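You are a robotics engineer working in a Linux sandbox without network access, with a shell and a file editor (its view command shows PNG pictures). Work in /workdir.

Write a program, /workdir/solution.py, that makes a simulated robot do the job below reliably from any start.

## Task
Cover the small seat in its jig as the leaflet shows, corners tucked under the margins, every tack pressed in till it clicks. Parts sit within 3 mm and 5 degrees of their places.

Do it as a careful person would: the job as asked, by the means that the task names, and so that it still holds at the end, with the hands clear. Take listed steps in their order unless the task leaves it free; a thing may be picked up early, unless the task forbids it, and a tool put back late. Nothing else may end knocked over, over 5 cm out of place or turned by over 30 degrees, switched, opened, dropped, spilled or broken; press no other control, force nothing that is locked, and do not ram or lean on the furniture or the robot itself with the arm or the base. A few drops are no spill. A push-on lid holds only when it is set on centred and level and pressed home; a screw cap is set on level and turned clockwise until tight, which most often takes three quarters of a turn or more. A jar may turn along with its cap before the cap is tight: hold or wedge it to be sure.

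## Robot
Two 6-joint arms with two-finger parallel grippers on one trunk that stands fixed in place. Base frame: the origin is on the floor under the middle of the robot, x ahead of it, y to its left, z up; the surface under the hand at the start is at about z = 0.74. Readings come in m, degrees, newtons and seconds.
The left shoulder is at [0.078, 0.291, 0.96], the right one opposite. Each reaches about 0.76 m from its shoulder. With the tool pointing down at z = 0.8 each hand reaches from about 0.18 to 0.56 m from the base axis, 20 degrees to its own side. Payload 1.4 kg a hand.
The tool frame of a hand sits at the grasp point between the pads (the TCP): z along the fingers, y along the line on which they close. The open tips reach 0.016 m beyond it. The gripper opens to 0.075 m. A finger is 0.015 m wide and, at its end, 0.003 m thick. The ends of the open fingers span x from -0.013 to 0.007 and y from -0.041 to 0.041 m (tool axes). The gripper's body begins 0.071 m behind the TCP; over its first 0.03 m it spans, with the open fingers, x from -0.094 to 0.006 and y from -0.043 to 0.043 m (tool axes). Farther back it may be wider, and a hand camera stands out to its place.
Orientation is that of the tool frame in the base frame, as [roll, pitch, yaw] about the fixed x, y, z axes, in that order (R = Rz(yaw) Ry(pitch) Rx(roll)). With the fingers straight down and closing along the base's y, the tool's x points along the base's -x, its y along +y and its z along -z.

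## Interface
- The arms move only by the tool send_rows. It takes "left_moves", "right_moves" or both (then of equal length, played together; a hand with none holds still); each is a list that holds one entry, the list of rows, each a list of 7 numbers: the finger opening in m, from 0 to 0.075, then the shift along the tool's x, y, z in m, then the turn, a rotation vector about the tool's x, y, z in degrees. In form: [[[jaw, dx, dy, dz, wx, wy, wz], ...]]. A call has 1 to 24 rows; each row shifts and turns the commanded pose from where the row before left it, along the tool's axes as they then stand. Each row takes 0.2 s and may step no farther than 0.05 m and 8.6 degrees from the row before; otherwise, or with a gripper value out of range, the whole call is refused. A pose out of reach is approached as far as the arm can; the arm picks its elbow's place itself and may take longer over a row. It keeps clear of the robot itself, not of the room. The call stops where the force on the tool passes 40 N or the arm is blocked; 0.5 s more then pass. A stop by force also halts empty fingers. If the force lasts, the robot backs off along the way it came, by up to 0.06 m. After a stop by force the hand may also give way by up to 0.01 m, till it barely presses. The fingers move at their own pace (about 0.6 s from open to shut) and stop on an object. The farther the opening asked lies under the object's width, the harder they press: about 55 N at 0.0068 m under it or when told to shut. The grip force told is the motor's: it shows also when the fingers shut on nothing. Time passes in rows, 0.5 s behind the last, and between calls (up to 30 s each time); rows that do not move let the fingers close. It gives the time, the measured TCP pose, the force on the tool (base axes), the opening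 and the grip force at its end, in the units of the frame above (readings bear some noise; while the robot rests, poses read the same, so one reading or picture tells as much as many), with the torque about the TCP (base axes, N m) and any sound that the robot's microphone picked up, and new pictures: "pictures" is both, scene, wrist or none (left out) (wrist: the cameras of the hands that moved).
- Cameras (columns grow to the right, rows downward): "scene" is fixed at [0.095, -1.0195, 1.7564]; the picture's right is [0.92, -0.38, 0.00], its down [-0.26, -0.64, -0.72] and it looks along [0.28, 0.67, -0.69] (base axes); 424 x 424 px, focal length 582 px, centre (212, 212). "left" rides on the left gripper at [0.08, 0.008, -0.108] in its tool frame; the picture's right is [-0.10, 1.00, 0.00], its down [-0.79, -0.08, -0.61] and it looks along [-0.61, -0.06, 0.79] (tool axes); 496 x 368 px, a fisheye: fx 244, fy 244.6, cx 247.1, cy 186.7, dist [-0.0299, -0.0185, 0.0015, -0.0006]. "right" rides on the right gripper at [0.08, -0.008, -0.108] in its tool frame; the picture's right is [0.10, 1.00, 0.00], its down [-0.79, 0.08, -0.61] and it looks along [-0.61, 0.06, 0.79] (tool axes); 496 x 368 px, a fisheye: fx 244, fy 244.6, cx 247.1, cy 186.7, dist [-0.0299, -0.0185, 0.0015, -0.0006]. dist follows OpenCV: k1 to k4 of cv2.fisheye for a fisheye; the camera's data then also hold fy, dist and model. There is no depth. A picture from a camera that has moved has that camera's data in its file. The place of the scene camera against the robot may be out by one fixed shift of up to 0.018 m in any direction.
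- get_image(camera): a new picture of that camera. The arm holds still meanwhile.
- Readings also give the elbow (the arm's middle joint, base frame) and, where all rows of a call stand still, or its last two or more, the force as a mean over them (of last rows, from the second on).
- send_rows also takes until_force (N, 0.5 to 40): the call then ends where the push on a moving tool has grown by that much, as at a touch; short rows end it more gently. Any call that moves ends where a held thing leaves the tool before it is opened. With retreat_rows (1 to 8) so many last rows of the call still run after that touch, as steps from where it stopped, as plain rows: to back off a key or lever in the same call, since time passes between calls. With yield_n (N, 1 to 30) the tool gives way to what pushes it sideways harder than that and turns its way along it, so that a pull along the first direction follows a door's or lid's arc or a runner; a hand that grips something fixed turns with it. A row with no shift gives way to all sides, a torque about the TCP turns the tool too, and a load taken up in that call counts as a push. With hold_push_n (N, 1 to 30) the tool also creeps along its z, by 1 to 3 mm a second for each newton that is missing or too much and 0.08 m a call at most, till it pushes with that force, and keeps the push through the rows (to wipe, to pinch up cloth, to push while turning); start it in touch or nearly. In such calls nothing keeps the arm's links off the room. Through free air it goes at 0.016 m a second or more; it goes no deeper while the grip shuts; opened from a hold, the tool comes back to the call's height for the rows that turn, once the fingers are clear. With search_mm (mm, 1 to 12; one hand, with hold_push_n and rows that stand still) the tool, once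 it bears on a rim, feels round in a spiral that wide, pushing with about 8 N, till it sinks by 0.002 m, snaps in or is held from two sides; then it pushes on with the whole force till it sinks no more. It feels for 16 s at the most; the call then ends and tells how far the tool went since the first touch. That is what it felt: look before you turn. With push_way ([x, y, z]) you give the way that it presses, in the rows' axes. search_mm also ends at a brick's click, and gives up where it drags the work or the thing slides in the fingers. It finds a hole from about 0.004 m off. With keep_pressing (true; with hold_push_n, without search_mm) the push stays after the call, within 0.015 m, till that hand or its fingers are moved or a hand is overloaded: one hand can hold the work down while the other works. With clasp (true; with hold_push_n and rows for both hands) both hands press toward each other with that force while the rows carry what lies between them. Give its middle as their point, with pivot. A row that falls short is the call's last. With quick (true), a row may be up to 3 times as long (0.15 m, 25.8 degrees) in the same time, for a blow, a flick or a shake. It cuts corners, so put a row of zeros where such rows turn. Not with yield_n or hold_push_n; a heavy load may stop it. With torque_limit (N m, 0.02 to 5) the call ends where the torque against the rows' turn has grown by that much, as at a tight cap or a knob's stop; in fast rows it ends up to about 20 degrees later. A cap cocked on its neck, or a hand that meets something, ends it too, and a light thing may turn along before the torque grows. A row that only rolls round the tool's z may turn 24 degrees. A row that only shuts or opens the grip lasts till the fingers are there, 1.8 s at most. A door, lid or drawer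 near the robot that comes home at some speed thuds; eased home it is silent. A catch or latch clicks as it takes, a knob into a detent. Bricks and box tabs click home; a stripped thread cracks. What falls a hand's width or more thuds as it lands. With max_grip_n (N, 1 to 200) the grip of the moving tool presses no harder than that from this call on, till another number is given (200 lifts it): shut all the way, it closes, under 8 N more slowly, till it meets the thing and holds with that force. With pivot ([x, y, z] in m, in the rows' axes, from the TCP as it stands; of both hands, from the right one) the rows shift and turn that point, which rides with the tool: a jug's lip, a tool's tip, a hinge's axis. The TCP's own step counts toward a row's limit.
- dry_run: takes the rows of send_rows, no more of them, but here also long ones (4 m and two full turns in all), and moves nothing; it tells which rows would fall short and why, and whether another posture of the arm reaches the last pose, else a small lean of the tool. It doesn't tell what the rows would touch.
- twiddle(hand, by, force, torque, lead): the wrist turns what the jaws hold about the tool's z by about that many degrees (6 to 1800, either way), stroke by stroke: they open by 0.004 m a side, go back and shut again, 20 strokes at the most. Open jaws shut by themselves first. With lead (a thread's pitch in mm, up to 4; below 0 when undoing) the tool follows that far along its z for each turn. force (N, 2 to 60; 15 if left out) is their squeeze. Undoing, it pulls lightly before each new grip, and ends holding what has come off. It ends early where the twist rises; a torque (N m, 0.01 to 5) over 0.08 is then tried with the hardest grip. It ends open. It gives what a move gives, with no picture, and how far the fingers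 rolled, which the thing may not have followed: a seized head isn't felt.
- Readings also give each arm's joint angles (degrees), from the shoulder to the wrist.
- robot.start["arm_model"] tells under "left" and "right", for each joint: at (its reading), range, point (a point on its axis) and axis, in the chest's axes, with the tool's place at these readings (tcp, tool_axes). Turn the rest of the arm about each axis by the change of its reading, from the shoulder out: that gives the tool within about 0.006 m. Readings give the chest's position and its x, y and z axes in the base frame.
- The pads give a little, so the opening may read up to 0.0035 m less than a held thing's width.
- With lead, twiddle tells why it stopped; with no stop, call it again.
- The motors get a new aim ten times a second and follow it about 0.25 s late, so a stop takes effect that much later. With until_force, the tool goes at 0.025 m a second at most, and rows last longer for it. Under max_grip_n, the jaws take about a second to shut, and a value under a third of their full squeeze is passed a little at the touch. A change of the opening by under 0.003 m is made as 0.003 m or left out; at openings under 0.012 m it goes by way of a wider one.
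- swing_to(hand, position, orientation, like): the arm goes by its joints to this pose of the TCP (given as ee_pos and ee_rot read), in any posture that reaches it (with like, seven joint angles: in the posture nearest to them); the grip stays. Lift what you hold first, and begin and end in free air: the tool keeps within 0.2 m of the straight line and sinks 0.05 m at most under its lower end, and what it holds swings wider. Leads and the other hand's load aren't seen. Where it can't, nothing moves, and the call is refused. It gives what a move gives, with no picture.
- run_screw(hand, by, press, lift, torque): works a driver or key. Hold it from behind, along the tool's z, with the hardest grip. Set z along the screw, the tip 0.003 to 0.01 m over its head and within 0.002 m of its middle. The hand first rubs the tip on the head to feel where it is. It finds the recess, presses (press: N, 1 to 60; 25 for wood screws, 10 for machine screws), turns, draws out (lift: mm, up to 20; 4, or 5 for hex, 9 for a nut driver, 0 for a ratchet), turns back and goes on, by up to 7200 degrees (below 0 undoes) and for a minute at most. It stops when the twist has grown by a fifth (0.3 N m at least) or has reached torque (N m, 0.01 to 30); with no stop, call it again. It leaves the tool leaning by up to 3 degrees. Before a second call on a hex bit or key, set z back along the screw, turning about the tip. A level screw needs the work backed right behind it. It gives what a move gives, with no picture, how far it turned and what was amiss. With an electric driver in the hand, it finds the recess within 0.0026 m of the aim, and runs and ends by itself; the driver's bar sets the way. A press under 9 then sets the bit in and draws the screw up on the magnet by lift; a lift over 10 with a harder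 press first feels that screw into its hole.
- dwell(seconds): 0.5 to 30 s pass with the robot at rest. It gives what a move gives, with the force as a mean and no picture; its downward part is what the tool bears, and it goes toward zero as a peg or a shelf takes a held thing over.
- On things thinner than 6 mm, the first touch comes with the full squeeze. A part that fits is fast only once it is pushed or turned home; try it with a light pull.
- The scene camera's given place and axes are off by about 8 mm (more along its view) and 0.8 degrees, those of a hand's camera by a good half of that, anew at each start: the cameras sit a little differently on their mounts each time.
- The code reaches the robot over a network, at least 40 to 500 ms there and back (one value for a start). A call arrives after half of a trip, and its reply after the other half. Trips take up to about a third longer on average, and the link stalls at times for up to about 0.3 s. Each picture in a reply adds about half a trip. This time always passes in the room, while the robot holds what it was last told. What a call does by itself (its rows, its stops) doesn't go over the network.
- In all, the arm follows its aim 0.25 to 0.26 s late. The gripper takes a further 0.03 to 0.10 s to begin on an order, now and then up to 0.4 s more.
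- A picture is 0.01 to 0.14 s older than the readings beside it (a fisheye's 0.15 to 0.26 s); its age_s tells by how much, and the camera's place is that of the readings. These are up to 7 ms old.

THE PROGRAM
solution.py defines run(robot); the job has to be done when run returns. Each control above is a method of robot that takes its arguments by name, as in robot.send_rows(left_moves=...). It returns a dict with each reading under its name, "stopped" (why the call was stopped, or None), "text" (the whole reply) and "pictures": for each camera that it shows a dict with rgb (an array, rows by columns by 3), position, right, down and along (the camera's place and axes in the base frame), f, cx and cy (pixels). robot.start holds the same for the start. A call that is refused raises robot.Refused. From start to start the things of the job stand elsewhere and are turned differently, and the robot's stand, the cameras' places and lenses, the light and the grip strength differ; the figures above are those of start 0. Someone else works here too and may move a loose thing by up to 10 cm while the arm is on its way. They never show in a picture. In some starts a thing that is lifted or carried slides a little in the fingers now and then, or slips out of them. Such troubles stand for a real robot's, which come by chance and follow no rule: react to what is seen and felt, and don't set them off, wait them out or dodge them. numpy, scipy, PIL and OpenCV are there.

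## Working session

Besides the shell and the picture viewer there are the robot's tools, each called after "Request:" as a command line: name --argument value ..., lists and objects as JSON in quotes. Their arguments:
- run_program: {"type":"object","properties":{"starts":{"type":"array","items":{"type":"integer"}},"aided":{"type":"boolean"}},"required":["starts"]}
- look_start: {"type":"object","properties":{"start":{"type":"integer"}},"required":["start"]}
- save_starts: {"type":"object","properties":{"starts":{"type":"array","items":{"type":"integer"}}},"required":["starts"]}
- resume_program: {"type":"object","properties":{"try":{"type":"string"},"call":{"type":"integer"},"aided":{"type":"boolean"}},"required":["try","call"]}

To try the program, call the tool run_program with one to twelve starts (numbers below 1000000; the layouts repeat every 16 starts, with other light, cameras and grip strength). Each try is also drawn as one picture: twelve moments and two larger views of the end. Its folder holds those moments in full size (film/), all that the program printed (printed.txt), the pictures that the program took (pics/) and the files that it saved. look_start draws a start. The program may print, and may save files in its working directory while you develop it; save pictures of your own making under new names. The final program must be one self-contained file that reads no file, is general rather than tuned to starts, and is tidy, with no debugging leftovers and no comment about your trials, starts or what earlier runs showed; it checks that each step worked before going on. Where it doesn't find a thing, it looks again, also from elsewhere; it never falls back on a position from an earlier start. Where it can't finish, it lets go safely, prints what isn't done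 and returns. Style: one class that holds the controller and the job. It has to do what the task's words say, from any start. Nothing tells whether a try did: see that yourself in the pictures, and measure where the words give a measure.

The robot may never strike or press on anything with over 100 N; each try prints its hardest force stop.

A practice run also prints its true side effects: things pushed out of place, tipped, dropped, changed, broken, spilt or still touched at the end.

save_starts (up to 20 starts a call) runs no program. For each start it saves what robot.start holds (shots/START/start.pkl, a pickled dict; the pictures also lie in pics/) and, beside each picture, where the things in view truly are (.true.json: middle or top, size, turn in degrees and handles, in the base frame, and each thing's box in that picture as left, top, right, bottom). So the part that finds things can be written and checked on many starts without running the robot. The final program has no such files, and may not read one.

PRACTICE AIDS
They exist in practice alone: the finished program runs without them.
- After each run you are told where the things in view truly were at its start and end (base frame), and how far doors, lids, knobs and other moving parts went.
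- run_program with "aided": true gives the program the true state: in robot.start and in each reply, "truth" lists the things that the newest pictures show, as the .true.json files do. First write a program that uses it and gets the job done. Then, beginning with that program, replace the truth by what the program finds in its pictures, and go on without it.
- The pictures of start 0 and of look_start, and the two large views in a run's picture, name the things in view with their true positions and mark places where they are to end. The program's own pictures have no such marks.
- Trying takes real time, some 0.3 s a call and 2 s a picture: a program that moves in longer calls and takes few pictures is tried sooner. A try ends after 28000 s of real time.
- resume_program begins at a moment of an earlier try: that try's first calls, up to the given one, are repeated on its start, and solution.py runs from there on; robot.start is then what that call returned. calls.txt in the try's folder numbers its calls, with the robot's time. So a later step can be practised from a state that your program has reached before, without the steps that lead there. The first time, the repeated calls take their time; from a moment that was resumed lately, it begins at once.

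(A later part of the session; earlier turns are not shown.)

```bash
cd /workdir && sed -n 520,1040p core.py
```

```text
            arm.width = reply[side + '_width']
        heard = str(reply.get('heard'))
        if self.ply.covered and ('snap' in heard or 'pop' in heard):
            nearest = np.linalg.norm((PLY_HOLES - self.tool(self.active)[0])[:, :2], axis=1).argmin()
            self.holes[nearest] = 'home' if heard.rfind('snap') > heard.rfind('pop') else 'standing'

    def foot(self, arm):
        """About where an arm's first joint is in the jig's frame."""
        return self.heading.T @ (arm.points[0] - self.origin)

    def true_tool(self, arm, reading, slack=0.):
        """Where the tool really is in the jig's frame at a reading, and how that depends on the arm's errors."""
        x = self.fit[arm.params]
        p0, r0, points, axes = forward(arm, reading.q)
        torques = weight_torques(r0, points, axes)
        errors = x[ZERO] + slack
        errors[1:5] += x[SAG] * torques
        errors[[0, 4, 5]] -= x[PLAY] * reading.lag[[0, 4, 5]]
        p1, r1, points, axes = forward(arm, reading.q + errors)
        links = unit(points[2:4] - points[1:3])
        frame = self.heading.T @ turn(np.r_[x[TILT], 0])
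        foot = self.heading.T @ (points[0] - self.origin) + x[BASE]
        pos = foot + frame @ (p1 + reading.pos - p0 + x[LINK] @ links - points[0])
        rot = frame @ r1 @ r0.T @ reading.rot
        points, axes = foot + (points - points[0]) @ frame.T, axes @ frame.T
        joints = np.vstack([np.cross(axes, pos - points).T, axes.T])
        jac = np.zeros((6, len(x)))
        jac[:, ZERO], jac[:, SAG] = joints, joints[:, 1:5] * torques
        jac[:, PLAY] = -joints[:, [0, 4, 5]] * reading.lag[[0, 4, 5]]
        jac[:3, BASE], jac[:3, LINK] = np.eye(3), frame @ links.T
        jac[:3, TILT], jac[3:, TILT] = np.cross(self.heading[:2], pos - foot).T, self.heading[:2].T
        return pos, rot, jac

    def slack_near(self, arm, q):
        """The joints' play as last seen; it counts only near that posture."""
        if arm.slack_at is None:
            return np.zeros(6)
        return arm.slack * np.exp(-np.sum((q - arm.slack_at) ** 2) / 0.3 ** 2)

    def tool(self, arm):
        return self.true_tool(arm, arm.now, self.slack_near(arm, arm.now.q))[:2]

    def posture(self, arm, pos, rot, near=None):
        """The reading at which the tool really has this pose, or None if it is out of reach."""
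        want_pos, want_rot = self.origin + self.heading @ pos, self.heading @ rot
        if near is None:
            wrist = want_pos - 0.2 * want_rot[:, 2] - 0.044 * want_rot[:, 0] - arm.points[0]
            swing = np.radians(bearing(wrist))
            roll = np.radians(wrap(bearing([want_rot[1, 1], -want_rot[0, 1]]) - bearing(wrist)))
            sign = np.sign(arm.axes[0, 2])
            q = np.clip([sign * swing, 0.6, 1.4, 0.9, 1.57, -sign * roll], arm.low, arm.high)
            near = Bag(q=q, lag=arm.now.lag)
            near.pos, near.rot = forward(arm, q)[:2]
        wide = Bag(**{**vars(arm), 'low': arm.low - 0.1, 'high': arm.high + 0.1})
        for _ in range(3):
            p, r, _ = self.true_tool(arm, near, self.slack_near(arm, near.q))
            goal_pos = near.pos + self.heading @ (pos - p)
            goal_rot = self.heading @ rot @ r.T @ self.heading.T @ near.rot
            q = inverse(wide, goal_pos, goal_rot, near.q)
            if q is None:
                return None
            near = Bag(q=q, lag=arm.now.lag, pos=goal_pos, rot=goal_rot)
        return near if np.all(q > arm.low) and np.all(q < arm.high) else None

    def goal(self, arm, pos, rot):
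        goal = None if pos is None else self.posture(arm, pos, rot)
        if goal is None:
            raise Trouble(f'a place is out of the {arm.side} arm\'s reach')
        return goal

    def note(self, *what):
        pass

    # ---------------------------------------------------------------- seeing

    def place_view(self, view, slack=0.):
        """Give a hand camera's picture its true place and lens; returns how the place depends on the errors."""
        arm = self.arms[view.side]
        x = self.fit[arm.params]
        view.tool_pos, view.tool_rot, jac = self.true_tool(arm, view.reading, slack)
        lever = view.tool_rot @ (arm.camera_pos + x[SHIFT])
        view.pos, view.rot = view.tool_pos + lever, view.tool_rot @ turn(x[TURN]) @ arm.camera_rot
        view.lens = Bag(focal=arm.lens.focal * (1 + x[LENS][0]), centre=arm.lens.centre + x[LENS][1:],
                        dist=arm.lens.dist)
        jac[:3] -= skew(lever) @ jac[3:]
        jac[:3, SHIFT] = jac[3:, TURN] = view.tool_rot
        return jac

    def make_view(self, arm, picture):
        axes = squared(np.array([picture[k] for k in ('right', 'down', 'along')]).T)
        reading = Bag(**{**vars(arm.now), 'rot': axes @ arm.camera_rot.T})
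        rgb = picture['rgb'].astype(np.float32)
        arm.mat = mat_colour(rgb, arm.mat)
        view = Bag(side=arm.side, reading=reading, rgb=balanced(rgb, arm.mat), width=arm.width, marks=[])
        view.brightest = np.percentile(view.rgb[..., 1], 99.5)
        self.place_view(view, self.slack_near(arm, reading.q))
        view.free = self.hand_mask(view)
        return view

    def new_part(self, pose, spread):
        """Add the unknown pose (x, y, z, turns about x, y, z) of a thing to the fit; returns where it is kept."""
        self.prior, self.fit = np.r_[self.prior, pose], np.r_[self.fit, pose]
        self.covariance = block_diag(self.covariance, np.diag(np.square(spread)))
        self.sureness = block_diag(self.sureness, np.diag(1 / np.square(spread)))
        return slice(len(self.fit) - 6, len(self.fit))

    def loosen(self):
        """Allow for the jig, the seat in it and the ply in that having been shoved a little since the last picture."""
        ways, shove = np.zeros((len(self.fit), 7)), 0.0006 if self.ply.covered else 0.0012
        for arm in self.arms.values():
            ways[arm.params][BASE, :3] = np.c_[shove * np.eye(3)[:, :2], 0.002 * np.cross(UP, self.foot(arm))]
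            ways[arm.params][ZERO.start, 2] = 0.002 * arm.axes[0, 2]
        if self.ply.covered:
            ways[self.ply.part][:2, 3:5] = 0.0004 * np.eye(2)
            for part in filter(None, (thing.part for thing in [self.ply] + self.margins)):
                ways[part][:2, 5:] = 0.001 * np.eye(2)
        self.covariance = self.covariance + ways @ ways.T
        self.prior, self.sureness, self.sightings = self.fit.copy(), np.linalg.inv(self.covariance), []

    def set_flap(self, flap, angle, doubt):
        edges = [FLAP_LENGTH * turn(np.radians(angle + k * doubt) * flap.axis) @ UP for k in (-1.4, 1.4)]
        self.boxes[flap.name] = [bounds([flap.pivot + side * flap.half * flap.axis + edge
                                         for side in (1, -1) for edge in edges + [0]], 0.001)]
        if len(flap.eyelets):
            flap.part = self.new_part(np.r_[flap.pivot, np.radians(angle) * flap.axis],
                                      np.r_[[0.0002 + 0.00006 * doubt] * 2, 0.0002,
                                            np.radians(doubt) * np.abs(flap.axis) + 1e-4])

    def set_slab(self, slab, pos, rot, spread):
        slab.part = self.new_part(np.r_[pos, rotvec(rot)], spread)
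        self.boxes[slab.name] = [bounds(self.on_part(slab.part, (SLAB_CORNERS + SLAB_CORNERS[0] * [i, k, 0]) / 4), 0)
                                 for i, k in product((-3, -1, 1, 3), repeat=2)]

    def on_part(self, part, points):
        if part is None:
            return np.array(points, float)
        return self.fit[part][:3] + np.asarray(points, float) @ turn(self.fit[part][3:]).T

    def mark_model(self, view, marks):
        """Where marks (part, point) should show, how that depends on the fit, and on the joints' play."""
        arm = self.arms[view.side]
        place = self.place_view(view)
        points = np.array([view.tool_pos + view.tool_rot @ mark[1] if mark[0] == 'hand' else self.on_part(*mark[:2])
                           for mark in marks])
        pixels = project(view, points)
        slopes = np.stack([project(view, points + step) - pixels for step in 1e-6 * np.eye(3)], -1) / 1e-6
        jac = np.zeros((len(marks), 2, len(self.fit)))
        for row, slope, point, pixel, mark in zip(jac, slopes, points, pixels, marks):
            own = np.hstack([-slope, slope @ skew(point - view.pos)]) @ place
            own[:, LENS] = np.c_[pixel - view.lens.centre, np.eye(2)]
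            if mark[0] == 'hand':
                own[:, ZERO] = own[:, BASE.start:LENS.start] = 0
            row[:, arm.params] = own
            if isinstance(mark[0], slice):
                row[:, mark[0]] = np.hstack([slope, -slope @ skew(point - self.fit[mark[0]][:3])])
        jac = jac.reshape(-1, len(self.fit))
        return pixels.ravel(), jac, jac[:, arm.params][:, ZERO] * SLACK

    def weigh(self, view):
        """Turn a picture's marks (part, point, pixel, blur) into their share of the normal equations."""
        pixels, jac, play = self.mark_model(view, view.marks)
        miss = np.concatenate([mark[2] for mark in view.marks]) - pixels
        noise = np.diag(np.repeat([mark[3] for mark in view.marks], 2) ** 2) + play @ play.T
        root = np.linalg.cholesky(noise)
        view.rows = solve_triangular(root, jac, lower=True)
        view.values = solve_triangular(root, miss + jac @ self.fit, lower=True)
        view.slack = SLACK * (play.T @ np.linalg.solve(noise, miss))

    def refit(self, views):
        for view in views:
            self.weigh(view)
        normal, right = self.sureness.copy(), np.zeros(len(self.fit))
        for view in self.sightings:
            n = view.rows.shape[1]
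            normal[:n, :n] += view.rows.T @ view.rows
            right[:n] += view.rows.T @ (view.values - view.rows @ self.prior[:n])
        self.covariance = np.linalg.inv(normal)
        self.fit = self.prior + self.covariance @ right

    def learn(self, view, marks):
        """Refine the fit by the marks seen in a picture, leaving out those that don't agree with the rest."""
        marks = list(marks)
        while marks:
            pixels, jac, play = self.mark_model(view, marks)
            miss = np.concatenate([mark[2] for mark in marks]) - pixels
            doubt = jac @ self.covariance @ jac.T
            noise = np.diag(np.repeat([mark[3] for mark in marks], 2) ** 2 + 1e-3 * np.diag(doubt)) + play @ play.T
            sureness = np.linalg.inv(doubt + 2 * noise)
            odd = np.abs(sureness @ miss / np.sqrt(np.diag(sureness))).reshape(-1, 2).max(1)
            if odd.max() < 4:
                break
            marks.pop(odd.argmax())
        arm, view.marks = self.arms[view.side], marks
        if marks:
            sighting = Bag(side=view.side, reading=view.reading, marks=marks)
            self.sightings.append(sighting)
            own = [other for other in self.sightings if other.side == view.side]
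            for _ in range(3):
                self.refit(own if len(own) < 16 else [sighting])
            self.weigh(sighting)
            arm.slack, arm.slack_at = sighting.slack, view.reading.q
        self.place_view(view, self.slack_near(arm, view.reading.q))
        return len(marks)

    def doubts(self, view, part, points, normal):
        """How far from its place in a plane each point may show; infinite where it is out of sight."""
        pixels, jac, play = self.mark_model(view, [(part, point) for point in points])
        blur = np.sqrt((((jac @ self.covariance) * jac).sum(1) + (play ** 2).sum(1)).reshape(-1, 2).max(1))
        rays = self.on_part(part, points) - view.pos
        grain = (rays ** 2).sum(1) / (np.abs(rays @ normal) + 1e-6) / view.lens.focal[0]
        shows = sample(view.free, pixels.reshape(-1, 2)) * (np.abs(unit(rays) @ normal) > 0.3)
        return np.where(shows, (3 * blur + 1) * grain, np.inf), grain

    def hole_marks(self, view, holes, part, points):
        """Pair the holes seen in a picture with the drilled holes of a part."""
        places = self.on_part(part, points)
        reach = min(self.doubts(view, part, points, UP)[0].min() + 0.002, 0.022)
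        seen = on_level(view, holes, places[:, 2].mean())[:, :2]
        _, pairs, _, _ = match_pattern(places[:, :2], seen, np.arange(-8, 9, 2) if reach > 0.008 else [0], reach, 0.004)
        return [(part, points[i], holes[k], 0.15) for i, k in pairs if len(pairs) >= (1 if reach < 0.008 else 3)]

    def ring_marks(self, view, part, points, axes, radii, stuff):
        """Find the round openings of a part in a picture by the first of their edges that shows plainly."""
        axes = axes @ turn(self.fit[part][3:]).T
        marks = []
        for point, reach, grain in zip(points, *self.doubts(view, part, points, np.cross(*axes))):
            for radius, least in zip(radii, (0.55, 0.8)) if reach < 9 * radii[0] and radii[0] > 2.5 * grain else ():
                places, scores = ring_map(view, self.on_part(part, point), axes, radius, min(reach, 0.018), stuff)
                middle, share = ring_middle(view, places[scores.argmax()], axes, radius)
                if scores.max() > least and share > 0.65:
                    marks.append((part, point, project(view, middle), 0.3 / share ** 2))
                    break
        return marks

    def find_marks(self, view):
        holes = wood_holes(view.rgb)
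        marks = self.tip_marks(view)
        for rack in (RACK_HOLES[:5], RACK_HOLES[5:]):
            marks += self.hole_marks(view, holes, None, rack)
        if self.ply.part and not self.ply.covered:
            marks += self.hole_marks(view, holes, self.ply.part, PLY_HOLES)
        for slab in (self.foam, self.ply):
            if slab.part:
                marks += self.ring_marks(view, slab.part, FINGER_HOLES, np.eye(3)[:2], [FINGER_HOLE_RADIUS], slab.name)
        for flap in self.margins:
            empty = [eyelet for eyelet, hole in zip(flap.eyelets, flap.holes) if self.holes[hole] == 'empty']
            if flap.part and empty:
                facing = np.sign((view.pos - flap.pivot) @ turn(self.fit[flap.part][3:]) @ flap.inward)
                marks += self.ring_marks(view, flap.part, empty + 0.001 * facing * flap.inward,
                                         np.array([flap.axis, UP]), EYELET_RADII, 'linen')
        return marks

    def look(self, arm):
        """Take a picture and refine the fit by all that is known in it."""
        view = self.picture(arm)
        self.learn(view, self.find_marks(view))
        return view

    def tip_marks(self, view):
        """The hand's own fingertips, where they stand against something bright."""
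        marks = []
        for side in (1, -1) if view.width > 0.04 else ():
            point = FINGERTIP + [0, side * (view.width / 2 + 0.0013), 0]
            tip, base = project(view, view.tool_pos + np.array([point, point - [0.004, 0, 0.01]]) @ view.tool_rot.T)
            way = unit(base - tip)
            along, across = np.mgrid[-26:26:0.25, -20:20:0.25]
            pixels = tip + along[..., None] * way + across[..., None] * [way[1], -way[0]]
< truncated lines 268-269 >
...t, dark = np.median(red[:24]), np.percentile(red[-40:], 12)
            _, labels, boxes, _ = cv2.connectedComponentsWithStats((red < (bright + dark) / 2).astype(np.uint8))
            finger = labels == np.bincount(labels[-8:].ravel(), minlength=2)[1:].argmax() + 1
            if bright < 1.9 * dark or not finger.any() or finger[:24].any():
                continue
            end = along[finger].min()
            if 15 < (finger & (along < end + 6)).sum() / 16 < 45:
                marks.append(('hand', point, pixels[finger & (along < end + 2)].mean(0) - way, 0.5))
        return marks

    def hand_mask(self, view):
        """The pixels that the arm's own hand and the robot's body leave free."""
        free = np.zeros(view.rgb.shape[:2], np.uint8)
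        cv2.circle(free, tuple(int(v) for v in view.lens.centre), 255, 1, -1)
        x, z, thickness = FINGER.T
        for side in (1, -1):
            edges = [np.c_[x, side * (view.width / 2 + y), z] for y in (0 * x - 0.0005, thickness + 0.0005)]
            for k in range(len(FINGER) // 2 - 1):
                slab = np.vstack([edge[[k, k + 1, -k - 1, -k - 2]] for edge in edges])
                pixels = project(view, view.tool_pos + slab @ view.tool_rot.T)
                cv2.fillConvexPoly(free, cv2.convexHull(pixels.round().astype(np.int32)), 0)
            root = view.tool_pos + view.tool_rot @ [0.004, side * (view.width / 2 + 0.018), -0.052]
            cv2.circle(free, tuple(int(v) for v in project(view, root)), 26, 0, -1)
        free[int(view.lens.centre[1]) + 65:, 100:395] = 0
        _, front, _, _, _, top = self.shelf()
        if view.pos[2] > top:
            rows, columns = np.mgrid[:free.shape[0]:4, :free.shape[1]:4]
            ahead = (on_level(view, np.stack([columns, rows], -1) + 1.5, top)[..., 0] - front).clip(-1, 1)
            free[cv2.resize(ahead, free.shape[::-1]) < 0] = 0
        return cv2.erode(free, np.ones((3, 3)))

    def tint(self, view):
        """Work out, pixel by pixel, what looks like a tack's head and what like its pin."""
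        if hasattr(view, 'head'):
            return
        rgb = cv2.GaussianBlur(view.rgb, (0, 0), 0.7)
        rows, columns = np.mgrid[:rgb.shape[0]:4, :rgb.shape[1]:4]
        places = on_level(view, np.stack([columns, rows], -1) + 1.5, TABLE).clip(-2, 2)
        places = cv2.resize(places, rgb.shape[1::-1])
        view.inside = np.minimum(places[..., 0] - TABLE_EDGE, places[..., 1] - TABLE_END).astype(np.float32)
        distances = np.linalg.norm(places - view.pos, axis=-1) * (1 - 0.016 / (view.pos[2] - TABLE))
        view.grain = distances / view.lens.focal[0]
        red, green, blue = (rgb + 3).transpose(2, 0, 1)
        plain = ramp(np.log(red / np.maximum(green, blue)), -0.15, -0.03)
        wood = ramp(np.log(red / blue), 0.36, 0.5) * ramp(red, 35, 55)
        # A strip of table between a head and the table's edge is a streak like a pin in blue, but not in red.
        at_edge = (view.inside > -0.003) & (view.inside < 0.008)
        pale = np.minimum(ramp(streaks(blue), 0.1, 0.42), ramp(streaks(red), 0.05, 0.3) + ~at_edge)
        view.head = plain * (1 - wood) * ramp(green, 125, 100)
        view.pin = pale * (1 - wood)
        view.brown = np.log(red / green)

    def patch(self, view, point):
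        """The surroundings of a point as the camera faces them, weighted for tack_match.

        The floor may be as brown as a head, so what shows beyond the table's edge counts half. The mat's edge may hide
        part of a head that lies beside it.
        """
        self.tint(view)
        ray = unit(point - view.pos)
        across = unit(np.cross(ray, view.rot[:, 1]))
        patch = Bag(eye=view.pos, ray=ray, distance=np.linalg.norm(point - view.pos),
                    plane=np.array([across, np.cross(ray, across)]))
        grid = np.mgrid[-0.024:0.0241:0.001, -0.024:0.0241:0.001].reshape(2, -1).T
        patch.grid = grid[np.linalg.norm(grid, axis=1) < 0.024]
        pixels = project(view, point + patch.grid @ patch.plane)
        head, pin, free, on_table = (sample(layer.astype(np.float32), pixels)
                                     for layer in (view.head, view.pin, view.free, view.inside > 0.002))
        hidden = (point[2] < 0) & over_mat(on_level(view, pixels, 0.), 0.001) & ~over_mat(on_level(view, pixels, TABLE))
        patch.head = free * np.clip(2 * head - 1, 1.5 * hidden - 1, 0.5 + 0.5 * on_table) / 180
        patch.pin = free * (2 * pin + 0.9 * head - 0.7) / 120
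        patch.seen = free[np.linalg.norm(patch.grid, axis=1) < 0.01].mean()
        return patch

    def see_tacks(self, view):
        """The tacks in a picture. Heads may run together with other dark things, so the blobs' cores are tried too."""
        self.tint(view)
        blobs = ((view.head > 0.5) & (view.inside > 0.002) & (view.free > 0)).astype(np.uint8)
        blobs = cv2.morphologyEx(blobs, cv2.MORPH_OPEN, cv2.getStructuringElement(cv2.MORPH_ELLIPSE, (4, 4)))
        depth, from_pin = (cv2.distanceTransform(mask.astype(np.uint8), cv2.DIST_L2, 3) * view.grain
                           for mask in (blobs * (view.brown > 0.03), view.pin < 0.4))
        tacks = []
        for mask, area, score in ((blobs, 3e-5, 0.6), (depth > 0.0025, 4e-6, 0.9),
                                  ((depth > 0.001) & (from_pin < 0.009), 8e-6, 0.9)):
            _, _, boxes, middles = cv2.connectedComponentsWithStats(mask.astype(np.uint8))
            for box, middle in zip(boxes[1:], middles[1:]):
                size = view.grain[int(middle[1]), int(middle[0])]
                known = any(np.linalg.norm(project(view, tack.head) - middle) * size < 0.012 for tack in tacks)
                if not known and size < 0.0014 and area < box[4] * size ** 2 < 5e-4 and max(box[2:4]) * size < 0.035:
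                    tack = self.fit_tack(view, middle - 0.5 * (mask is blobs))
                    if (tack.score > score and self.is_brown(view, tack.head)
                            and all(np.linalg.norm(tack.head - other.head) > 0.012 for other in tacks)):
                        tacks.append(tack)
        return tacks

    @staticmethod
    def is_brown(view, head):
        """Whether a tack's head would have its colour; linen in the shade is as dark, but grey."""
        pixels = project(view, head + np.vstack([radius * CIRCLE for radius in (0.002, 0.004, 0.006)]) @ view.rot.T[:2])
        browns = sample(view.brown, pixels)[sample(view.inside, pixels) > 0]
        return len(browns) > 5 and np.percentile(browns, 70) > 0.055

    def ground_under(self, point):
        """The height of what a tack would rest on at a place."""
        boxes = np.array(FIXTURES)
        over = (boxes[:, 0:4:2] < point[:2]).all(1) & (boxes[:, 1:4:2] > point[:2]).all(1)
        return boxes[over, 5].max(initial=TABLE)

    def fit_tack(self, view, pixel, like=None):
        """The tack at a pixel that best explains a picture: lying, standing in a rack or, less likely, upside down."""
        found = []
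        grounds = (RIM,) if self.ground_under(on_level(view, pixel, RIM)) == RIM else (0., TABLE, RACK_HOLES[0, 2])
        for ground in grounds if like is None else (like.ground,):
            start = on_level(view, pixel, ground + 0.006)
            if like is None and ground not in [self.ground_under(start + np.r_[0.007 * way, 0]) for way in CIRCLE[::4]]:
                continue
            patch = self.patch(view, start)
            if patch.seen < (0.9 if ground == RIM and like is None else 0.3):
                continue

            def place(poses):
                rise = np.radians(poses[:, 3])
                height = ground + HEAD_RADIUS * np.abs(np.cos(rise)) + HEAD_HALF * np.abs(np.sin(rise))
                heads = start + np.c_[poses[:, :2], 0 * rise] + np.outer((height - start[2]) / patch.ray[2], patch.ray)
                return heads, tack_axis(poses[:, 2], poses[:, 3])

            shifts = (0, 0.0035, -0.0035)
            kinds = [list(product(shifts, shifts, range(0, 360, 20), [0])), [(0, 0, 0, 90)]]
            if like is not None:
                kinds = [[(0, 0, bearing(like.axis), np.degrees(np.arcsin(like.axis[2])).round())]]
            elif np.linalg.norm(RACK_HOLES[:, :2] - start[:2], axis=1).min() < 0.006 and ground == RACK_HOLES[0, 2]:
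                kinds = [[(0, 0, 0, -90)]]
            for poses in kinds:
                poses = np.array(poses, float)
                pose = poses[tack_match(patch, *place(poses)).argmax()]
                steps = np.diag([0.002, 0.002, 10, 10])[:2 if abs(pose[3]) > 80 else 3]
                for _ in range(16):
                    poses = pose + np.vstack([0 * pose, steps, -steps])
                    if len(steps) > 2 and like is None:
                        poses[:, 3] = self.pin_rise(*place(poses), ground)
                    scores = tack_match(patch, *place(poses))
                    pose, steps = poses[scores.argmax()], steps * (0.5 if scores.argmax() == 0 else 1)
                    if steps[0, 0] < 0.0001:
                        break
                head, axis = (values[0] for values in place(pose[None]))
                tack = Bag(head=head, axis=axis, ground=ground, score=scores.max() + 0.1 * (pose[3] < -80), tries=0)
                if axis[2] > -0.9 and like is None:
                    tack.score -= 100 * self.misfit(tack)
                found.append(tack)
        return max(found, key=lambda tack: tack.score - 0.1 * (tack.axis[2] > 0.9), default=Bag(score=0.))

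    def pin_rise(self, heads, axes, ground):
        """By how many degrees the pins of lying tacks have to slope up to clear the mat's edge."""
        level = unit(axes * [1, 1, 0])
        along = np.arange(0.006, PIN_END, 0.001)
        points = heads[:, None] + along[:, None] * level[:, None]
        slopes = over_mat(points) * np.arctan2(PIN_RADIUS - ground - HEAD_RADIUS, along)
        return np.degrees(slopes.max(1)).clip(0, 40) * (ground < 0)

    def misfit(self, tack):
        """How far a tack's head would be sunk into something, or would hang in the air."""
        across = unit(np.cross(tack.axis, [0.001, 0, 1]))
        rim = tack.head + HEAD_RADIUS * CIRCLE @ np.array([across, np.cross(tack.axis, across)])
        rim = np.vstack([rim + side * HEAD_HALF * tack.axis for side in (1, -1)])
        gap = box_gaps(rim, np.array(FIXTURES)).min()
        return max(abs(gap) - 0.0015, 0)

    # ---------------------------------------------------------------- keeping clear

    def shelf(self):
        """The box of the robot's own front."""
        front, _, top = self.heading.T @ (SHELF - self.origin)
        return -1, front, -1, 1, top - 0.055, top

    def obstacles(self):
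        heads = [bounds([hole + (TACK_TOP - HEAD_RADIUS) * UP], HEAD_RADIUS)
                 for hole, state in zip(PLY_HOLES, self.holes) if state != 'empty']
        return np.array(sum(self.boxes.values(), []) + heads + [self.shelf()])

    def clearance(self, pos, rot, jaw, ground=None, prey=None):
        """The least gap between the hand at a pose and anything else.

        A ground that the hand is meant to graze counts less, and so does the tack that it is after, which gives way.
        """
        balls, boxes = HAND if jaw is None else hand_balls(jaw), self.obstacles()
        points = pos + balls[:, :3] @ rot.T
        if ground is not None:
            boxes[np.abs(boxes[:, 5] - ground) < 0.0025, 5] -= 0.003
        gaps = box_gaps(points, boxes).min(1)
        for tack in self.tacks:
            if pos[2] < 0.1 and np.linalg.norm(tack.head - pos) < 0.2:
                near = tack_gaps(points, tack)
                gaps = np.minimum(gaps, np.maximum(near + 0.001, near / 4) if tack is prey else near)
        return (gaps - balls[:, 3]).min()

    def reaches(self, arm, pos, rot, rise=0.025):
        """Whether the arm gets to a pose and to one above it with some joint travel to spare."""
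        for lift in {0, rise}:
            goal = self.posture(arm, pos + lift * UP, rot) if self.stretch(arm, pos + lift * UP, rot) < 0.52 else None
            if goal is None or min((goal.q - arm.low).min(), (arm.high - goal.q).min()) < 0.03:
                return False
        return True

    def stretch(self, arm, pos, rot):
        """How far the wrist would be from the shoulder at a pose."""
        wrist = self.origin + self.heading @ (pos - rot @ [0.044, 0, 0.1665]) - arm.points[0]
        out, fingers = unit(wrist * [1, 1, 0]), self.heading @ rot[:, 2]
        return np.linalg.norm(wrist - 0.074 * unit(out * (fingers @ out) + UP * fingers[2]) - 0.02 * out - 0.041 * UP)

    def above(self, arm, pos, rot, rise):
        """A place over a pose, drawn back as far as the arm needs, or None."""
        places = (pos + [-back, 0, rise] for back in (0, 0.004, 0.01, 0.02, 0.03, 0.045))
        return next((place for place in places if self.reaches(arm, place, rot, 0)), None)

    def nearest_arms(self, point):
        place = self.origin + self.heading @ point
        return sorted(self.arms.values(), key=lambda arm: np.linalg.norm(place - arm.points[0]))

    def radial(self, arm, point):
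        """The bearing of a point from the arm's foot."""
        return bearing(point - self.foot(arm))

    def vantage(self, arm, point, distance, side):
        """A free pose from which the hand's camera looks down on a point, or None."""
        for pitch, farther in ((-5, 0), (-5, 0.03), (10, 0.02), (10, 0.06), (25, 0.06), (25, 0.1), (35, 0.13)):
            for turned in (0, 30, -30, 60, -60, 90, -90):
                rot = attitude(self.radial(arm, point) + side + turned, pitch)
                pos = point - rot @ (arm.camera_pos + (distance + farther) * np.array([-0.33, 0, 0.944]))
                if self.clearance(pos, rot, 0.06) > 0.012 and self.reaches(arm, pos, rot, 0):
                    return pos, rot
        return None

    # ---------------------------------------------------------------- moving

    def send(self, arm, rows, rest=0, **options):
        """Play rows and then so many still ones, 24 to a call."""
        rows = rows + [[float(arm.jaw)] + [0.] * 6] * rest
        for i in range(0, len(rows), 24):
            try:
                self.take(self.robot.send_rows(**{arm.side + '_moves': [rows[i:i + 24]]}, **options))
            except self.robot.Refused as refusal:
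                arm.aim = arm.now.pos, arm.now.rot
                raise Trouble(f'a move was refused ({refusal})') from refusal
            if self.reply['stopped']:
                arm.aim = arm.now.pos, arm.now.rot
                break
        return self.reply

    def rows_to(self, arm, pos, rot, step):
        """Rows that take the arm's aim straight to a pose as the readings give it."""
        here, axes = arm.aim
        twist = rotvec(axes.T @ rot)
        count = int(max(np.linalg.norm(pos - here) / step, np.degrees(np.linalg.norm(twist)) / 8.4)) + 1
```

```bash
cd /workdir && sed -n 1040,1560p core.py
```

```text
        count = int(max(np.linalg.norm(pos - here) / step, np.degrees(np.linalg.norm(twist)) / 8.4)) + 1
        rows = []
        for _ in range(count):
            rows.append([float(v) for v in (arm.jaw, *(axes.T @ (pos - here) / count), *np.degrees(twist / count))])
            axes = axes @ turn(twist / count)
        arm.aim = pos, rot
        return rows

    def move(self, arm, *poses, step=0.03, **options):
        """Go through poses of the jig's frame in straight lines."""
        goals = [self.goal(arm, pos, rot) for pos, rot in poses]
        return self.send(arm, [row for goal in goals for row in self.rows_to(arm, goal.pos, goal.rot, step)], **options)

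    def nudge(self, arm, shift, spin=(0, 0, 0), step=0.01, **options):
        """Shift and turn the aim by so much in the jig's frame."""
        pos, rot = arm.aim
        return self.send(arm, self.rows_to(arm, pos + self.heading @ shift, turn(self.heading @ spin) @ rot, step),
                         **options)

    def lag(self, arm):
        """How far the tool is from its aim, in the jig's axes."""
        return self.heading.T @ (arm.now.pos - arm.aim[0])

    def resync(self, arm):
        """In free air the tool follows its aim; where it is far off (over 1), the robot has cut the aim short."""
        off = max(np.linalg.norm(self.lag(arm)) / 0.012, np.linalg.norm(rotvec(arm.aim[1].T @ arm.now.rot)) / 0.05)
        if off > 1:
            arm.aim = arm.now.pos, arm.now.rot
        return off

    def ease(self, arm, shift, spin, rows=2, swirl=0., **options):
        """Shift and turn the aim with a dying quiver, which keeps the joints from sticking, circling by swirl."""
        pos, rot = arm.aim
        quivering = []
        for k in range(1, rows + 8):
            share, size = min(k / rows, 1), min((rows + 7 - k) / 8, 1)
            circle = swirl * np.array([np.cos(k * 1.3), np.sin(k * 1.3), 0]) * ramp(k, rows, 0.5 * rows)
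            quivering += self.rows_to(arm, pos + share * shift + circle,
                                      turn(share * spin) @ rot @ turn((-1) ** k * size * QUIVER), 0.045)
        return self.send(arm, quivering, **options)

    def steer(self, arm, pos, rot, gain=1., **options):
        """Ease the aim on by as much as the tool is off a pose, which makes up for a load's sag."""
        goal = self.goal(arm, pos, rot)
        return self.ease(arm, gain * (goal.pos - arm.now.pos), gain * rotvec(goal.rot @ arm.now.rot.T), **options)

    def close_in(self, arm, pos, rot, within=0.0008, rows=2, give=0.013):
        """Steer till the tool is at a pose, or is held up by more than it may give; the height matters least."""
        for attempt in range(4):
            blocked = self.reply['stopped'] or self.lag(arm)[2] > give
            if blocked or np.linalg.norm((pos - self.tool(arm)[0]) * [1, 1, 0.3]) < within:
                break
            self.steer(arm, pos, rot, gain=0.7 if attempt else 1, rows=2 if attempt else rows)

    def settle(self, arm, pos, rot, within=0.0007, rows=2):
        """Go to a near pose in free air and take out what the soft joints leave over."""
        goal = self.goal(arm, pos, rot)
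        self.ease(arm, goal.pos - arm.aim[0], rotvec(goal.rot @ arm.aim[1].T), rows)
        self.close_in(arm, pos, rot, within)
        if np.linalg.norm((pos - self.tool(arm)[0]) * [1, 1, 0.5]) > 0.004:
            raise Trouble(f'the {arm.side} hand doesn\'t get to its place')
        self.resync(arm)

    def raised(self, arm, pos, rot, level):
        """Joint angles for a pose lifted to a level, drawn in if it is out of reach there.

        A tack is carried well inside the table's edge, so that it stays on the table should it fall.
        """
        inward = unit((self.foot(arm) - pos) * [1, 1, 0])
        place = np.maximum(pos, [-1 if arm.held is None else TABLE_EDGE + 0.09, -1, level])
        for back in (0, 0.02, 0.05, -0.03, -0.06):
            goal = self.posture(arm, place + back * inward, rot)
            if goal is not None:
                return goal.q
        return None

    def route(self, arm, pos, rot, goal):
        """Joint angles from here to a goal, by way of the lowest level at which the hand stays clear."""
        here, axes = self.tool(arm)
        offset = self.heading @ here + self.origin - arm.now.pos, self.heading @ pos + self.origin - goal.pos
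        twist = (rotvec(self.heading @ axes @ arm.now.rot.T), rotvec(self.heading @ rot @ goal.rot.T))
        best = (-np.inf, None)
        for level in (-1, 0.06, 0.09, 0.125, 0.16, 0.21):
            stops = [arm.now.q, goal.q]
            if level > 0:
                if level < min(here[2], pos[2]):
                    continue
                stops[1:1] = [self.raised(arm, p, r, level) for p, r in ((here, axes), (pos, rot)) if p[2] < level]
                if any(q is None for q in stops):
                    continue
            legs = [np.linspace(a, b, int(np.abs((b - a) * [2, 2, 1.5, 1, 1, 1]).max() / 0.13) + 2)[1:]
                    for a, b in zip(stops, stops[1:])]
            way = np.vstack([arm.now.q] + legs)
            gaps, places = [], []
            for share, q in zip(np.linspace(0, 1, len(way)), way):
                p, r = forward(arm, q)[:2]
                p = self.heading.T @ (p + (1 - share) * offset[0] + share * offset[1] - self.origin)
                r = self.heading.T @ turn((1 - share) * twist[0] + share * twist[1]) @ r
                gaps.append(self.clearance(p, r, arm.jaw if arm.held is None else arm.width))
                places.append(p)
            gone = np.r_[0, np.cumsum(np.linalg.norm(np.diff(places, axis=0), axis=1))]
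            wanted = np.minimum(0.7 * gaps[0] + 0.2 * gone, 0.7 * gaps[-1] + 0.2 * (gone[-1] - gone))
            spare = (gaps - np.minimum(wanted, 0.025 + 0.01 * (arm.held is not None)))[1:-1].min(initial=1)
            if spare > best[0] and min(gaps[1:]) > min(0, gaps[0]):
                best = (spare, legs)
                if spare > -0.001:
                    break
        if best[1] is None:
            raise Trouble(f'the {arm.side} hand has no clear way')
        return best[1]

    def travel(self, arm, pos, rot, jaw=None):
        """Go to a pose in free air, by the joints and over whatever is in the way."""
        self.resync(arm)
        goal = self.goal(arm, pos, rot)
        arm.jaw = arm.jaw if jaw is None else jaw
        rows = [[float(arm.jaw)] + [0.] * 6] * (3 if arm.held is None and arm.jaw < arm.width - 0.005 else 0)
        for leg in self.route(arm, pos, rot, goal):
            for q in leg:
                rows += self.rows_to(arm, *forward(arm, q)[:2], 0.048)
            rows.append([float(arm.jaw)] + [0.] * 6)
        self.send(arm, rows, rest=1)
        if self.reply['stopped']:
            raise Trouble(str(self.reply['stopped']).split(';')[0])
        if self.resync(arm) > 2:
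            raise Trouble(f'the {arm.side} arm fell short of its place')

    def grip(self, arm, jaw, force=None, **options):
        arm.jaw = jaw
        if force is not None:
            options['max_grip_n'] = force
        self.send(arm, [], rest=1 if force is None else 4, **options)
        return arm.width

    def picture(self, arm):
        """A picture from the hand's camera, taken once the arm is at rest."""
        for _ in range(3):
            before = arm.now.q
            self.send(arm, [], rest=1, pictures='wrist')
            if np.abs(arm.now.q - before).max() < np.radians(0.25):
                break
        return self.make_view(arm, self.reply['pictures'][arm.side])

    # ---------------------------------------------------------------- finding the jig

    def park(self, arm):
        side = 1 if arm.side == 'left' else -1
        place = self.heading.T @ ([0.27, side * 0.53, 1.0] - self.origin)
        self.travel(arm, place, self.heading.T @ attitude(side * 45, 15))

    def use(self, arm):
        """One arm works at a time; the other waits at its side."""
        if self.active is not None and self.active is not arm:
            self.park(self.active)
        self.active = arm

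    def visit(self, arm, pose, jaw):
        """Take an empty hand to a pose, if there is one; tells whether it got there."""
        if pose is None:
            return False
        self.use(arm)
        try:
            self.travel(arm, *pose, jaw=jaw)
        except Trouble:
            return False
        return True

    def find_rack(self, arm):
        """Look for the arm's own rack; returns the picture, the marks of its holes and its middle in the base frame."""
        side, holes = (1, RACK_HOLES[:5]) if arm.side == 'left' else (-1, RACK_HOLES[5:])
        for x, y, z in ((0.38, 0.3, 0.97), (0.38, 0.2, 0.97), (0.38, 0.42, 0.97), (0.3, 0.3, 0.95), (0.44, 0.3, 0.94)):
            self.attempt(self.travel, arm, np.array([x, side * y, z]) - self.origin, attitude(), 0.075)
            view = self.picture(arm)
            pixels = wood_holes(view.rgb)
            seen = on_level(view, pixels, holes[0, 2])
            for inner in (holes, holes[[0, 1, 2, 4]], holes[[0, 1, 3, 4]], holes[[0, 2, 3, 4]]):
                _, pairs, _, _ = match_pattern(inner[:, :2], seen[:, :2], np.arange(-30, 31, 2), 0.35, 0.006)
                if len(pairs) == len(inner):
                    middle = np.mean([seen[k] - inner[i] + holes[2] for i, k in pairs], 0)
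                    return view, [(None, inner[i], pixels[k], 0.15) for i, k in pairs], middle + self.origin
        raise Trouble(f'the {arm.side} rack of the jig is nowhere to be seen')

    def find_jig(self):
        """Set the jig's frame by its two racks."""
        left, right = self.arms.values()
        first, second = (left, right) if left.now.pos[1] > -right.now.pos[1] else (right, left)
        self.park(second)
        found = {}
        for arm in (first, second):
            found[arm.side] = self.find_rack(arm)
            self.park(arm)
        self.heading = about_z(bearing(found['left'][2] - found['right'][2]) - 90)
        self.origin = (found['left'][2] + found['right'][2]) / 2 - self.heading @ RACK_HOLES.mean(0)
        self.boxes = {'fixtures': FIXTURES}
        for view, marks, _ in found.values():
            self.learn(view, marks)
        for flap in self.corners + self.margins:
            self.set_flap(flap, -35, 2)
        for slab in (self.foam, self.ply):
            self.boxes[slab.name] = [bounds(slab.home + SLAB_CORNERS, 0)]

    def survey(self):
        """Show each hand's camera the jig from many sides, which tells the arm's errors."""
        for slab, side, arm in ((self.ply, -1, self.arms['right']), (self.foam, 1, self.arms['left'])):
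            for x, y, z, yaw, pitch in SURVEY:
                if self.visit(arm, (np.array([x, side * y, z]), attitude(side * yaw, pitch)), 0.075):
                    view = self.picture(arm)
                    if slab.part is None:
                        self.spot_slab(view, slab, slab.home)
                    self.learn(view, self.find_marks(view))
        feet = [self.foot(arm) + self.fit[arm.params][BASE] for arm in self.arms.values()]
        self.heading = about_z(90 - bearing(feet[0] - feet[1]))
        self.origin = np.mean([arm.points[0] for arm in self.arms.values()], 0) - self.heading @ np.mean(feet, 0)
        for _ in range(4):
            self.refit(self.sightings)

    # ---------------------------------------------------------------- the foam and the ply

    def spot_slab(self, view, slab, around):
        """Seek a slab's two finger holes in a picture and give the slab a fresh pose by them."""
        pairs = []
        for z in {slab.home[2], slab.seated, slab.seated + 0.025, slab.seated + 0.05}:
            places, scores = ring_map(view, np.r_[around[:2], z], np.eye(3)[:2], FINGER_HOLE_RADIUS, 0.15, slab.name)
            first = places[scores.argmax()]
            scores = scores * (np.abs(np.linalg.norm(places - first, axis=1) - 0.058) < 0.007)
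            rough = np.array([first, places[scores.argmax()]])
            pairs += [(scores.max(), hole_pair(view, rough, lean)) for lean in LEANS if scores.max() > 0.5]
        if not pairs:
            return False
        plainness, best = max(pairs, key=lambda pair: pair[0] + pair[1].score)
        for step in (0, 4, 4, 2, 2, 1, 1):
            best = max([best] + [hole_pair(view, best.ends, best.lean + step * way) for way in CIRCLE[::4]],
                       key=lambda pair: pair.score)
        if plainness + best.score < 1.1:
            return False
        middle, rot = best.ends.mean(0), about_z(bearing((best.ends[0] - best.ends[1]) @ best.tilt) % 180 - 90)
        on_battens = on_level(view, project(view, middle), slab.home[2])
        if np.linalg.norm(on_battens - slab.home) < 0.03 and abs(middle[2] - slab.home[2]) < 0.04:
            self.set_slab(slab, on_battens, rot, [0.015, 0.015, 0.0003, 0.002, 0.002, 0.06])
        else:
            self.set_slab(slab, middle, best.tilt @ rot, [0.02, 0.02, 0.02, 0.03, 0.03, 0.06])
        return True

    def find_slab(self, slab, around):
        """Look for a slab where it should be, and then all along its way to the seat."""
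        slab.part = None
        for place in [around, around + [-0.07, 0, 0]] + [slab.home * [0, share, 1] for share in (0, 0.5, 1, 1.3, -0.4)]:
            for arm in self.nearest_arms(place):
                if self.visit(arm, self.slab_vantage(arm, place), 0.075):
                    view = self.picture(arm)
                    found = self.spot_slab(view, slab, place)
                    self.learn(view, self.find_marks(view))
                    if found and not self.is_sunk(slab):
                        return
                    slab.part = None
                    break
        raise Trouble(f'the {slab.name} is nowhere to be seen')

    def is_sunk(self, slab):
        """Whether a slab would lie in what is in the seat already; then the holes seen aren't its own."""
        pose = self.fit[slab.part]
        return np.linalg.norm(pose[:2]) < 0.02 and pose[2] < self.floor + slab.thickness / 2

    def look_at(self, place):
        """Look down on a place from well above, with the working arm if it can; None if neither gets there."""
        for arm in [self.active] + self.nearest_arms(place):
            if self.visit(arm, self.slab_vantage(arm, place), 0.075):
                return self.look(arm)
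        return None

    def slab_vantage(self, arm, place):
        for pitch, distance in ((5, 0.2), (15, 0.2), (25, 0.22), (35, 0.24)):
            rot = attitude(self.radial(arm, place), pitch)
            pos = place - rot @ (arm.camera_pos + distance * np.array([-0.3, 0, 0.954]))
            if (self.clearance(pos, rot, 0.075) > 0.02 and self.stretch(arm, pos, rot) < 0.5
                    and self.reaches(arm, pos, rot, 0)):
                return pos, rot
        return None

    def slab_pose(self, arm, slab, held, place, least=0., steepest=20):
        """The tool's pose that has a held slab's lowest edge at a place's height, as level as the reach allows."""
        for tilt in np.radians(np.arange(0, steepest + 1, 2)):
            axes = turn([0, -tilt, 0])
            rot = axes @ held.rot.T
            pos = place + max(slab.half[0] * np.sin(tilt), least) * UP + slab.thickness * axes[:, 2] - rot @ held.pos
            if self.stretch(arm, pos, rot) < 0.508:
                return pos, rot
        return None, None

    def plan_carry(self, slab, place, drop):
        """The arm, the slab's pose in its tool's axes and how far the slab is to drop at a place; or None."""
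        middle, axes = self.fit[slab.part][:3], turn(self.fit[slab.part][3:])
        ways = [(abs(pitch - 25) / 6 + abs(roll) / 5 + tilt / 3 + more / 0.008 + (arm is not self.active) / 2,
                 arm.side, pitch, roll, tilt, drop + more)
                for arm in self.arms.values() for pitch in (0, 10, 18, 25, 28, 31, 33, 37, 41, 46)
                for roll in range(-6, 7, 3) for tilt in (0, 4, 8, 10) for more in (0, 0.008)]
        for _, side, pitch, roll, tilt, fall in sorted(ways):
            arm, (offset, rot) = self.arms[side], slab_hold(pitch, roll, slab.depth)
            held = Bag(pos=-rot.T @ offset, rot=rot.T)
            poses = [(middle + axes @ offset, axes @ rot), self.slab_pose(arm, slab, held, place, fall, tilt),
                     self.slab_pose(arm, slab, held, np.r_[place[:2], CARRY], 0, tilt + 8)]
            if all(pos is not None and self.reaches(arm, pos, rot, 0) and self.clearance(pos, rot, None) > 0.002
                   for pos, rot in poses):
                return arm, held, fall
        return None

    def take_slab(self, arm, slab, held):
        """Put the fingertips into a slab's two holes and pinch the web between them."""
        def grasp(rise):
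            rot = turn(self.fit[slab.part][3:]) @ held.rot.T
            return self.above(arm, self.fit[slab.part][:3] - rot @ held.pos, rot, rise), rot

        self.travel(arm, *grasp(0.055), jaw=0.075)
        if sum(mark[0] == slab.part for mark in self.look(arm).marks) < 2:
            raise Trouble(f'the {slab.name} isn\'t where it was')
        arm.jaw = 0.054
        self.settle(arm, *grasp(slab.depth + 0.007), within=0.001, rows=4)
        self.steer(arm, *grasp(0), rows=4)
        if self.tool(arm)[0][2] > grasp(0)[0][2] + 0.005:
            raise Trouble(f'the fingers don\'t go into the {slab.name}\'s holes')
        if not 0.018 < self.grip(arm, 0, slab.squeeze) < 0.05:
            raise Trouble(f'the fingers don\'t get hold of the {slab.name}')

    def check_hold(self, arm, name, least):
        if arm.width < least or self.reply['stopped']:
            raise Trouble(f'the {name} has left the fingers')

    def see_held_slab(self, arm, slab, held):
        """Measure how a slab hangs in the fingers."""
        self.check_hold(arm, slab.name, 0.015)
        view = self.picture(arm)
        pos, rot = view.tool_pos, view.tool_rot
        fit = outline_fit(view, slab, pos + rot @ held.pos, rot @ held.rot)
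        self.note(arm, 'held', fit)
        if fit is not None:
            shift, spin = rot.T @ (fit[0] - pos) - held.pos, rotvec(rot.T @ fit[1] @ held.rot.T)
            trust = 1 if np.linalg.norm(shift) > 0.003 else 0.6
            held.pos, held.rot = held.pos + trust * shift, turn(trust * spin) @ held.rot

    def lift_slab(self, arm, slab, held):
        """Raise a slab over the flaps, out from under a margin if it lies close to the seat, and level it."""
        _, y, top = self.fit[slab.part][:3]
        aside = np.clip(0.286 - abs(y), 0, 0.025) * np.sign(y) * (abs(y) > 0.2 and top < RIM)
        slab.part = None
        self.boxes.pop(slab.name)
        pos, rot = self.tool(arm)
        steps = ((0, 0.012), (aside, 0.022), (aside, max(CARRY + slab.thickness - top, 0.022)))
        places = [self.above(arm, pos + [0, shift, 0], rot, rise) for shift, rise in steps]
        if any(place is None for place in places):
            places = [self.above(arm, pos, rot, rise) for _, rise in steps]
        self.move(arm, *((place, rot) for place in places), step=0.015)
        self.see_held_slab(arm, slab, held)
        self.resync(arm)
        pos, rot = self.tool(arm)
        corners = pos + (held.pos + (SLAB_CORNERS - slab.thickness * UP) @ held.rot.T) @ rot.T
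        if corners[:, 2].min() < CARRY - 0.014:
            level = self.slab_pose(arm, slab, held, np.r_[corners.mean(0)[:2] - [0.01, 0], CARRY])
            if level[0] is not None and self.reaches(arm, *level, 0):
                self.steer(arm, *level, rows=4)
                self.see_held_slab(arm, slab, held)

    def carry_slab(self, slab, place, drop):
        """Take a slab by its finger holes and let it down at a place, or first where the other arm can get at it."""
        plan = self.plan_carry(slab, place, drop)
        if plan is None:
            place = slab.halfway
            plan = self.plan_carry(slab, place, 0.002)
        if plan is None:
            raise Trouble(f'neither arm can carry the {slab.name} from where it lies')
        arm, held, drop = plan
        self.use(arm)
        self.note(arm, 'plan', arm.side, np.degrees(np.arcsin(held.rot[2, :2])), drop, place)
        self.take_slab(arm, slab, held)
        start = self.tool(arm)
        self.lift_slab(arm, slab, held)

        def over(height, least=0.):
            return self.slab_pose(arm, slab, held, np.r_[place[:2], height], least)

        across = over(CARRY - self.lag(arm)[2] - 0.004)
        if across[0] is None:
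            self.move(arm, (start[0] + 0.005 * UP, start[1]), step=0.015)
            raise Trouble(f'the {slab.name} hangs askew')
        self.move(arm, across, step=0.025)
        self.see_held_slab(arm, slab, held)
        self.steer(arm, *over(CARRY - 0.012))
        self.see_held_slab(arm, slab, held)
        self.close_in(arm, *over(RIM + 0.008), rows=6, give=0.006)
        self.check_hold(arm, slab.name, 0.015)
        self.note(arm, 'entry', over(RIM + 0.008)[0])
        self.steer(arm, *over(place[2] - 0.001, drop), rows=12, swirl=0.0008)
        if not drop and not self.reply['stopped']:
            self.ease(arm, self.goal(arm, *over(place[2] - 0.001)).pos - arm.aim[0], np.zeros(3), rows=16, swirl=0.002)
        self.note(arm, 'down')

    def let_go(self, arm, jaw, rise=0.04):
        """Open the fingers and draw the hand up."""
        self.grip(arm, jaw)
        self.draw_up(arm, rise)

    def draw_up(self, arm, rise):
        pos, rot = self.tool(arm)
        if np.linalg.norm(self.lag(arm)) > 0.008:
            self.send(arm, self.rows_to(arm, arm.now.pos, arm.now.rot, 0.012))
        if pos[2] < 0.12:
            place = self.above(arm, pos, rot, rise)
            self.nudge(arm, rise * UP if place is None else place - pos, step=0.012)

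    def seat_slab(self, slab):
        """Bring a slab into the seat. If it keeps lying high, it is taken out and the linen is spread again."""
        around, lowerings = slab.home, 0
        for _ in range(14):
            if slab.part is None:
                self.find_slab(slab, around)
            pose = self.fit[slab.part]
            self.note(self.active, 'found', pose)
            low = pose[2] < slab.seated + 0.004
            if low and np.linalg.norm(pose[:2]) < 0.0028 and np.abs(pose[3:]).max() < 0.04:
                self.boxes.pop(slab.name)
                self.floor = slab.seated
                return
            around = pose[:3].copy()
            try:
                if lowerings < 2 or low and abs(pose[1]) < 0.05:
                    self.carry_slab(slab, self.floor * UP, slab.drop)
                    lowerings += abs(self.tool(self.active)[0][1]) < 0.05
                elif abs(pose[1]) < 0.24:
                    self.carry_slab(slab, slab.halfway, 0.002)
                else:
                    lowerings = 0
                    for flap in self.margins + self.corners:
                        self.attempt(self.spread, flap)
                    continue
            except Trouble as trouble:
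                print(f'{trouble}; looking again')
            if slab.part is None:
                around = np.r_[self.tool(self.active)[0][:2], slab.seated]
                for flap in self.corners + self.margins:
                    self.set_flap(flap, -47, 9)
            slab.part = None
            self.let_go(self.active, 0.053)
            self.loosen()
        raise Trouble(f'the {slab.name} doesn\'t sit in the middle of the seat')

    # ---------------------------------------------------------------- the corners and the margins

    def plan_sweep(self, flap, sense):
        """The arm, the tool's axes and the way for shut fingers that sweep a flap in and lay it flat (sense 1), or out.

        Fingers that overhang the flap or point at its hinge tend to jam it.
        """
        ways, push = [], sense * flap.inward
        for arm in self.arms.values():
            radial = self.radial(arm, flap.pivot)
            for turned, pitch, roll in product(range(-120, 121, 15), SWEEP_PITCHES, (0, 15, -15)):
                rot = attitude(radial + turned, pitch, roll)
                points = SHUT_FINGERS @ rot.T
                height, ahead = points[:, 2] - points[:, 2].min(), points @ push
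                edge, higher = (np.where(height < limit, ahead, -1).argmax() for limit in (0.009, 0.025))
                overhang = np.degrees(np.arctan((ahead[higher] - ahead[edge]) / 0.016))
                cost = (max(overhang, 8) / 12 + 5 * max(rot[:, 2] @ flap.inward + 0.25 * (sense < 0), 0)
                        + abs(turned) / 90 + abs(roll) / 30 + abs(pitch - 12) / 60 + (arm is not self.active) / 2)
                ways.append((cost, arm, rot, points[edge], points[height.argmin()], overhang))
        for _, arm, rot, edge, tip, overhang in sorted(ways, key=lambda way: way[0]):
            reach = 0.0315 - 0.002 * (overhang > 30) - 0.001 * min(flap.tries, 2) - 0.003 * (sense < 0)
            angles = np.linspace(-70 if overhang < 25 else -60, 15, 6) if sense > 0 else np.linspace(100, -35, 9)
            sweep = [(0.047, angles[0] + 20 * (sense < 0))] + [(reach, angle) for angle in angles]
            for along in (0,) if not len(flap.eyelets) else (0.03, -0.03, flap.half - 0.017, 0.017 - flap.half):
                hinge = flap.pivot + along * flap.axis
                way = [hinge + radius * turn(np.radians(angle) * flap.axis) @ UP - edge for radius, angle in sweep]
                if sense > 0:
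                    way += [hinge + 0.016 * flap.inward + 0.013 * UP - tip, hinge + 0.022 * flap.inward - tip]
                way = [np.maximum(pos, [-1, -1, self.floor + 0.001 - tip[2]]) for pos in way]
                way.insert(0, way[0] + (0.03 if sense > 0 else 0.06) * UP)
                if (all(self.stretch(arm, pos, rot) < 0.506 for pos in way)
                        and all(self.clearance(pos + 0.002 * UP, rot, 0., RIM) > 0.0028 for pos in way if sense > 0)
                        and all(self.clearance(pos, rot, None) > 0.002 for pos in way)
                        and all(self.reaches(arm, way[k], rot, 0) for k in (0, 1, -1))):
                    return arm, rot, way
        raise Trouble(f'neither hand can get at the {flap.name}')

    def sweep(self, flap, sense):
        box = self.boxes.pop(flap.name, [])
        arm, rot, way = self.plan_sweep(flap, sense)
        self.use(arm)
        self.note(arm, 'fold', flap.name, arm.side, np.round(way[1], 3), np.round(rot[:, 2], 2), np.round(rot[:, 0], 2))
        self.boxes[flap.name] = box
        self.travel(arm, way[0], rot, jaw=0.)
        self.settle(arm, way[1], rot, within=0.002, rows=4)
        self.move(arm, *((pos, rot) for pos in way[2:]), step=0.006)
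        return arm

    def spread(self, flap):
        """Turn a flap back out, in case a slab has brushed it in."""
        self.set_flap(flap, 0, 45)
        flap.part = None
        self.draw_up(self.sweep(flap, -1), 0.03)
        self.set_flap(flap, -47, 9)

    def fold(self, flap):
        """Sweep a flap in from outside and press it down on the ply."""
        arm = self.sweep(flap, 1)
        self.nudge(arm, -0.004 * UP, rest=1)
        self.nudge(arm, 0.03 * UP)
        self.set_flap(flap, 91.3, 1.5)
        self.boxes.pop(flap.name)

    def lies_flat(self, view, flap):
        """Whether a flap's linen covers the ply; a margin that is folded only once has to show its eyelets there."""
        if len(flap.eyelets) and sum(mark[0] == flap.part for mark in view.marks) >= 2:
            return True
        pixels = project(view, [flap.pivot + inward * flap.inward + along * flap.half * flap.axis
                                for inward in (0.018, 0.022, 0.026) for along in (-0.3, -0.15, 0.15, 0.3)])
        shares = looks_like('linen', view, sample(view.rgb, pixels)) * sample(view.free, pixels)
        self.note(self.active, 'corner', flap.name, shares.mean())
        return shares.mean() > 0.7 and (flap.tries > 1 or not len(flap.eyelets))

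    def fold_flaps(self, flaps):
        for _ in range(4):
            for flap in flaps:
                try:
```

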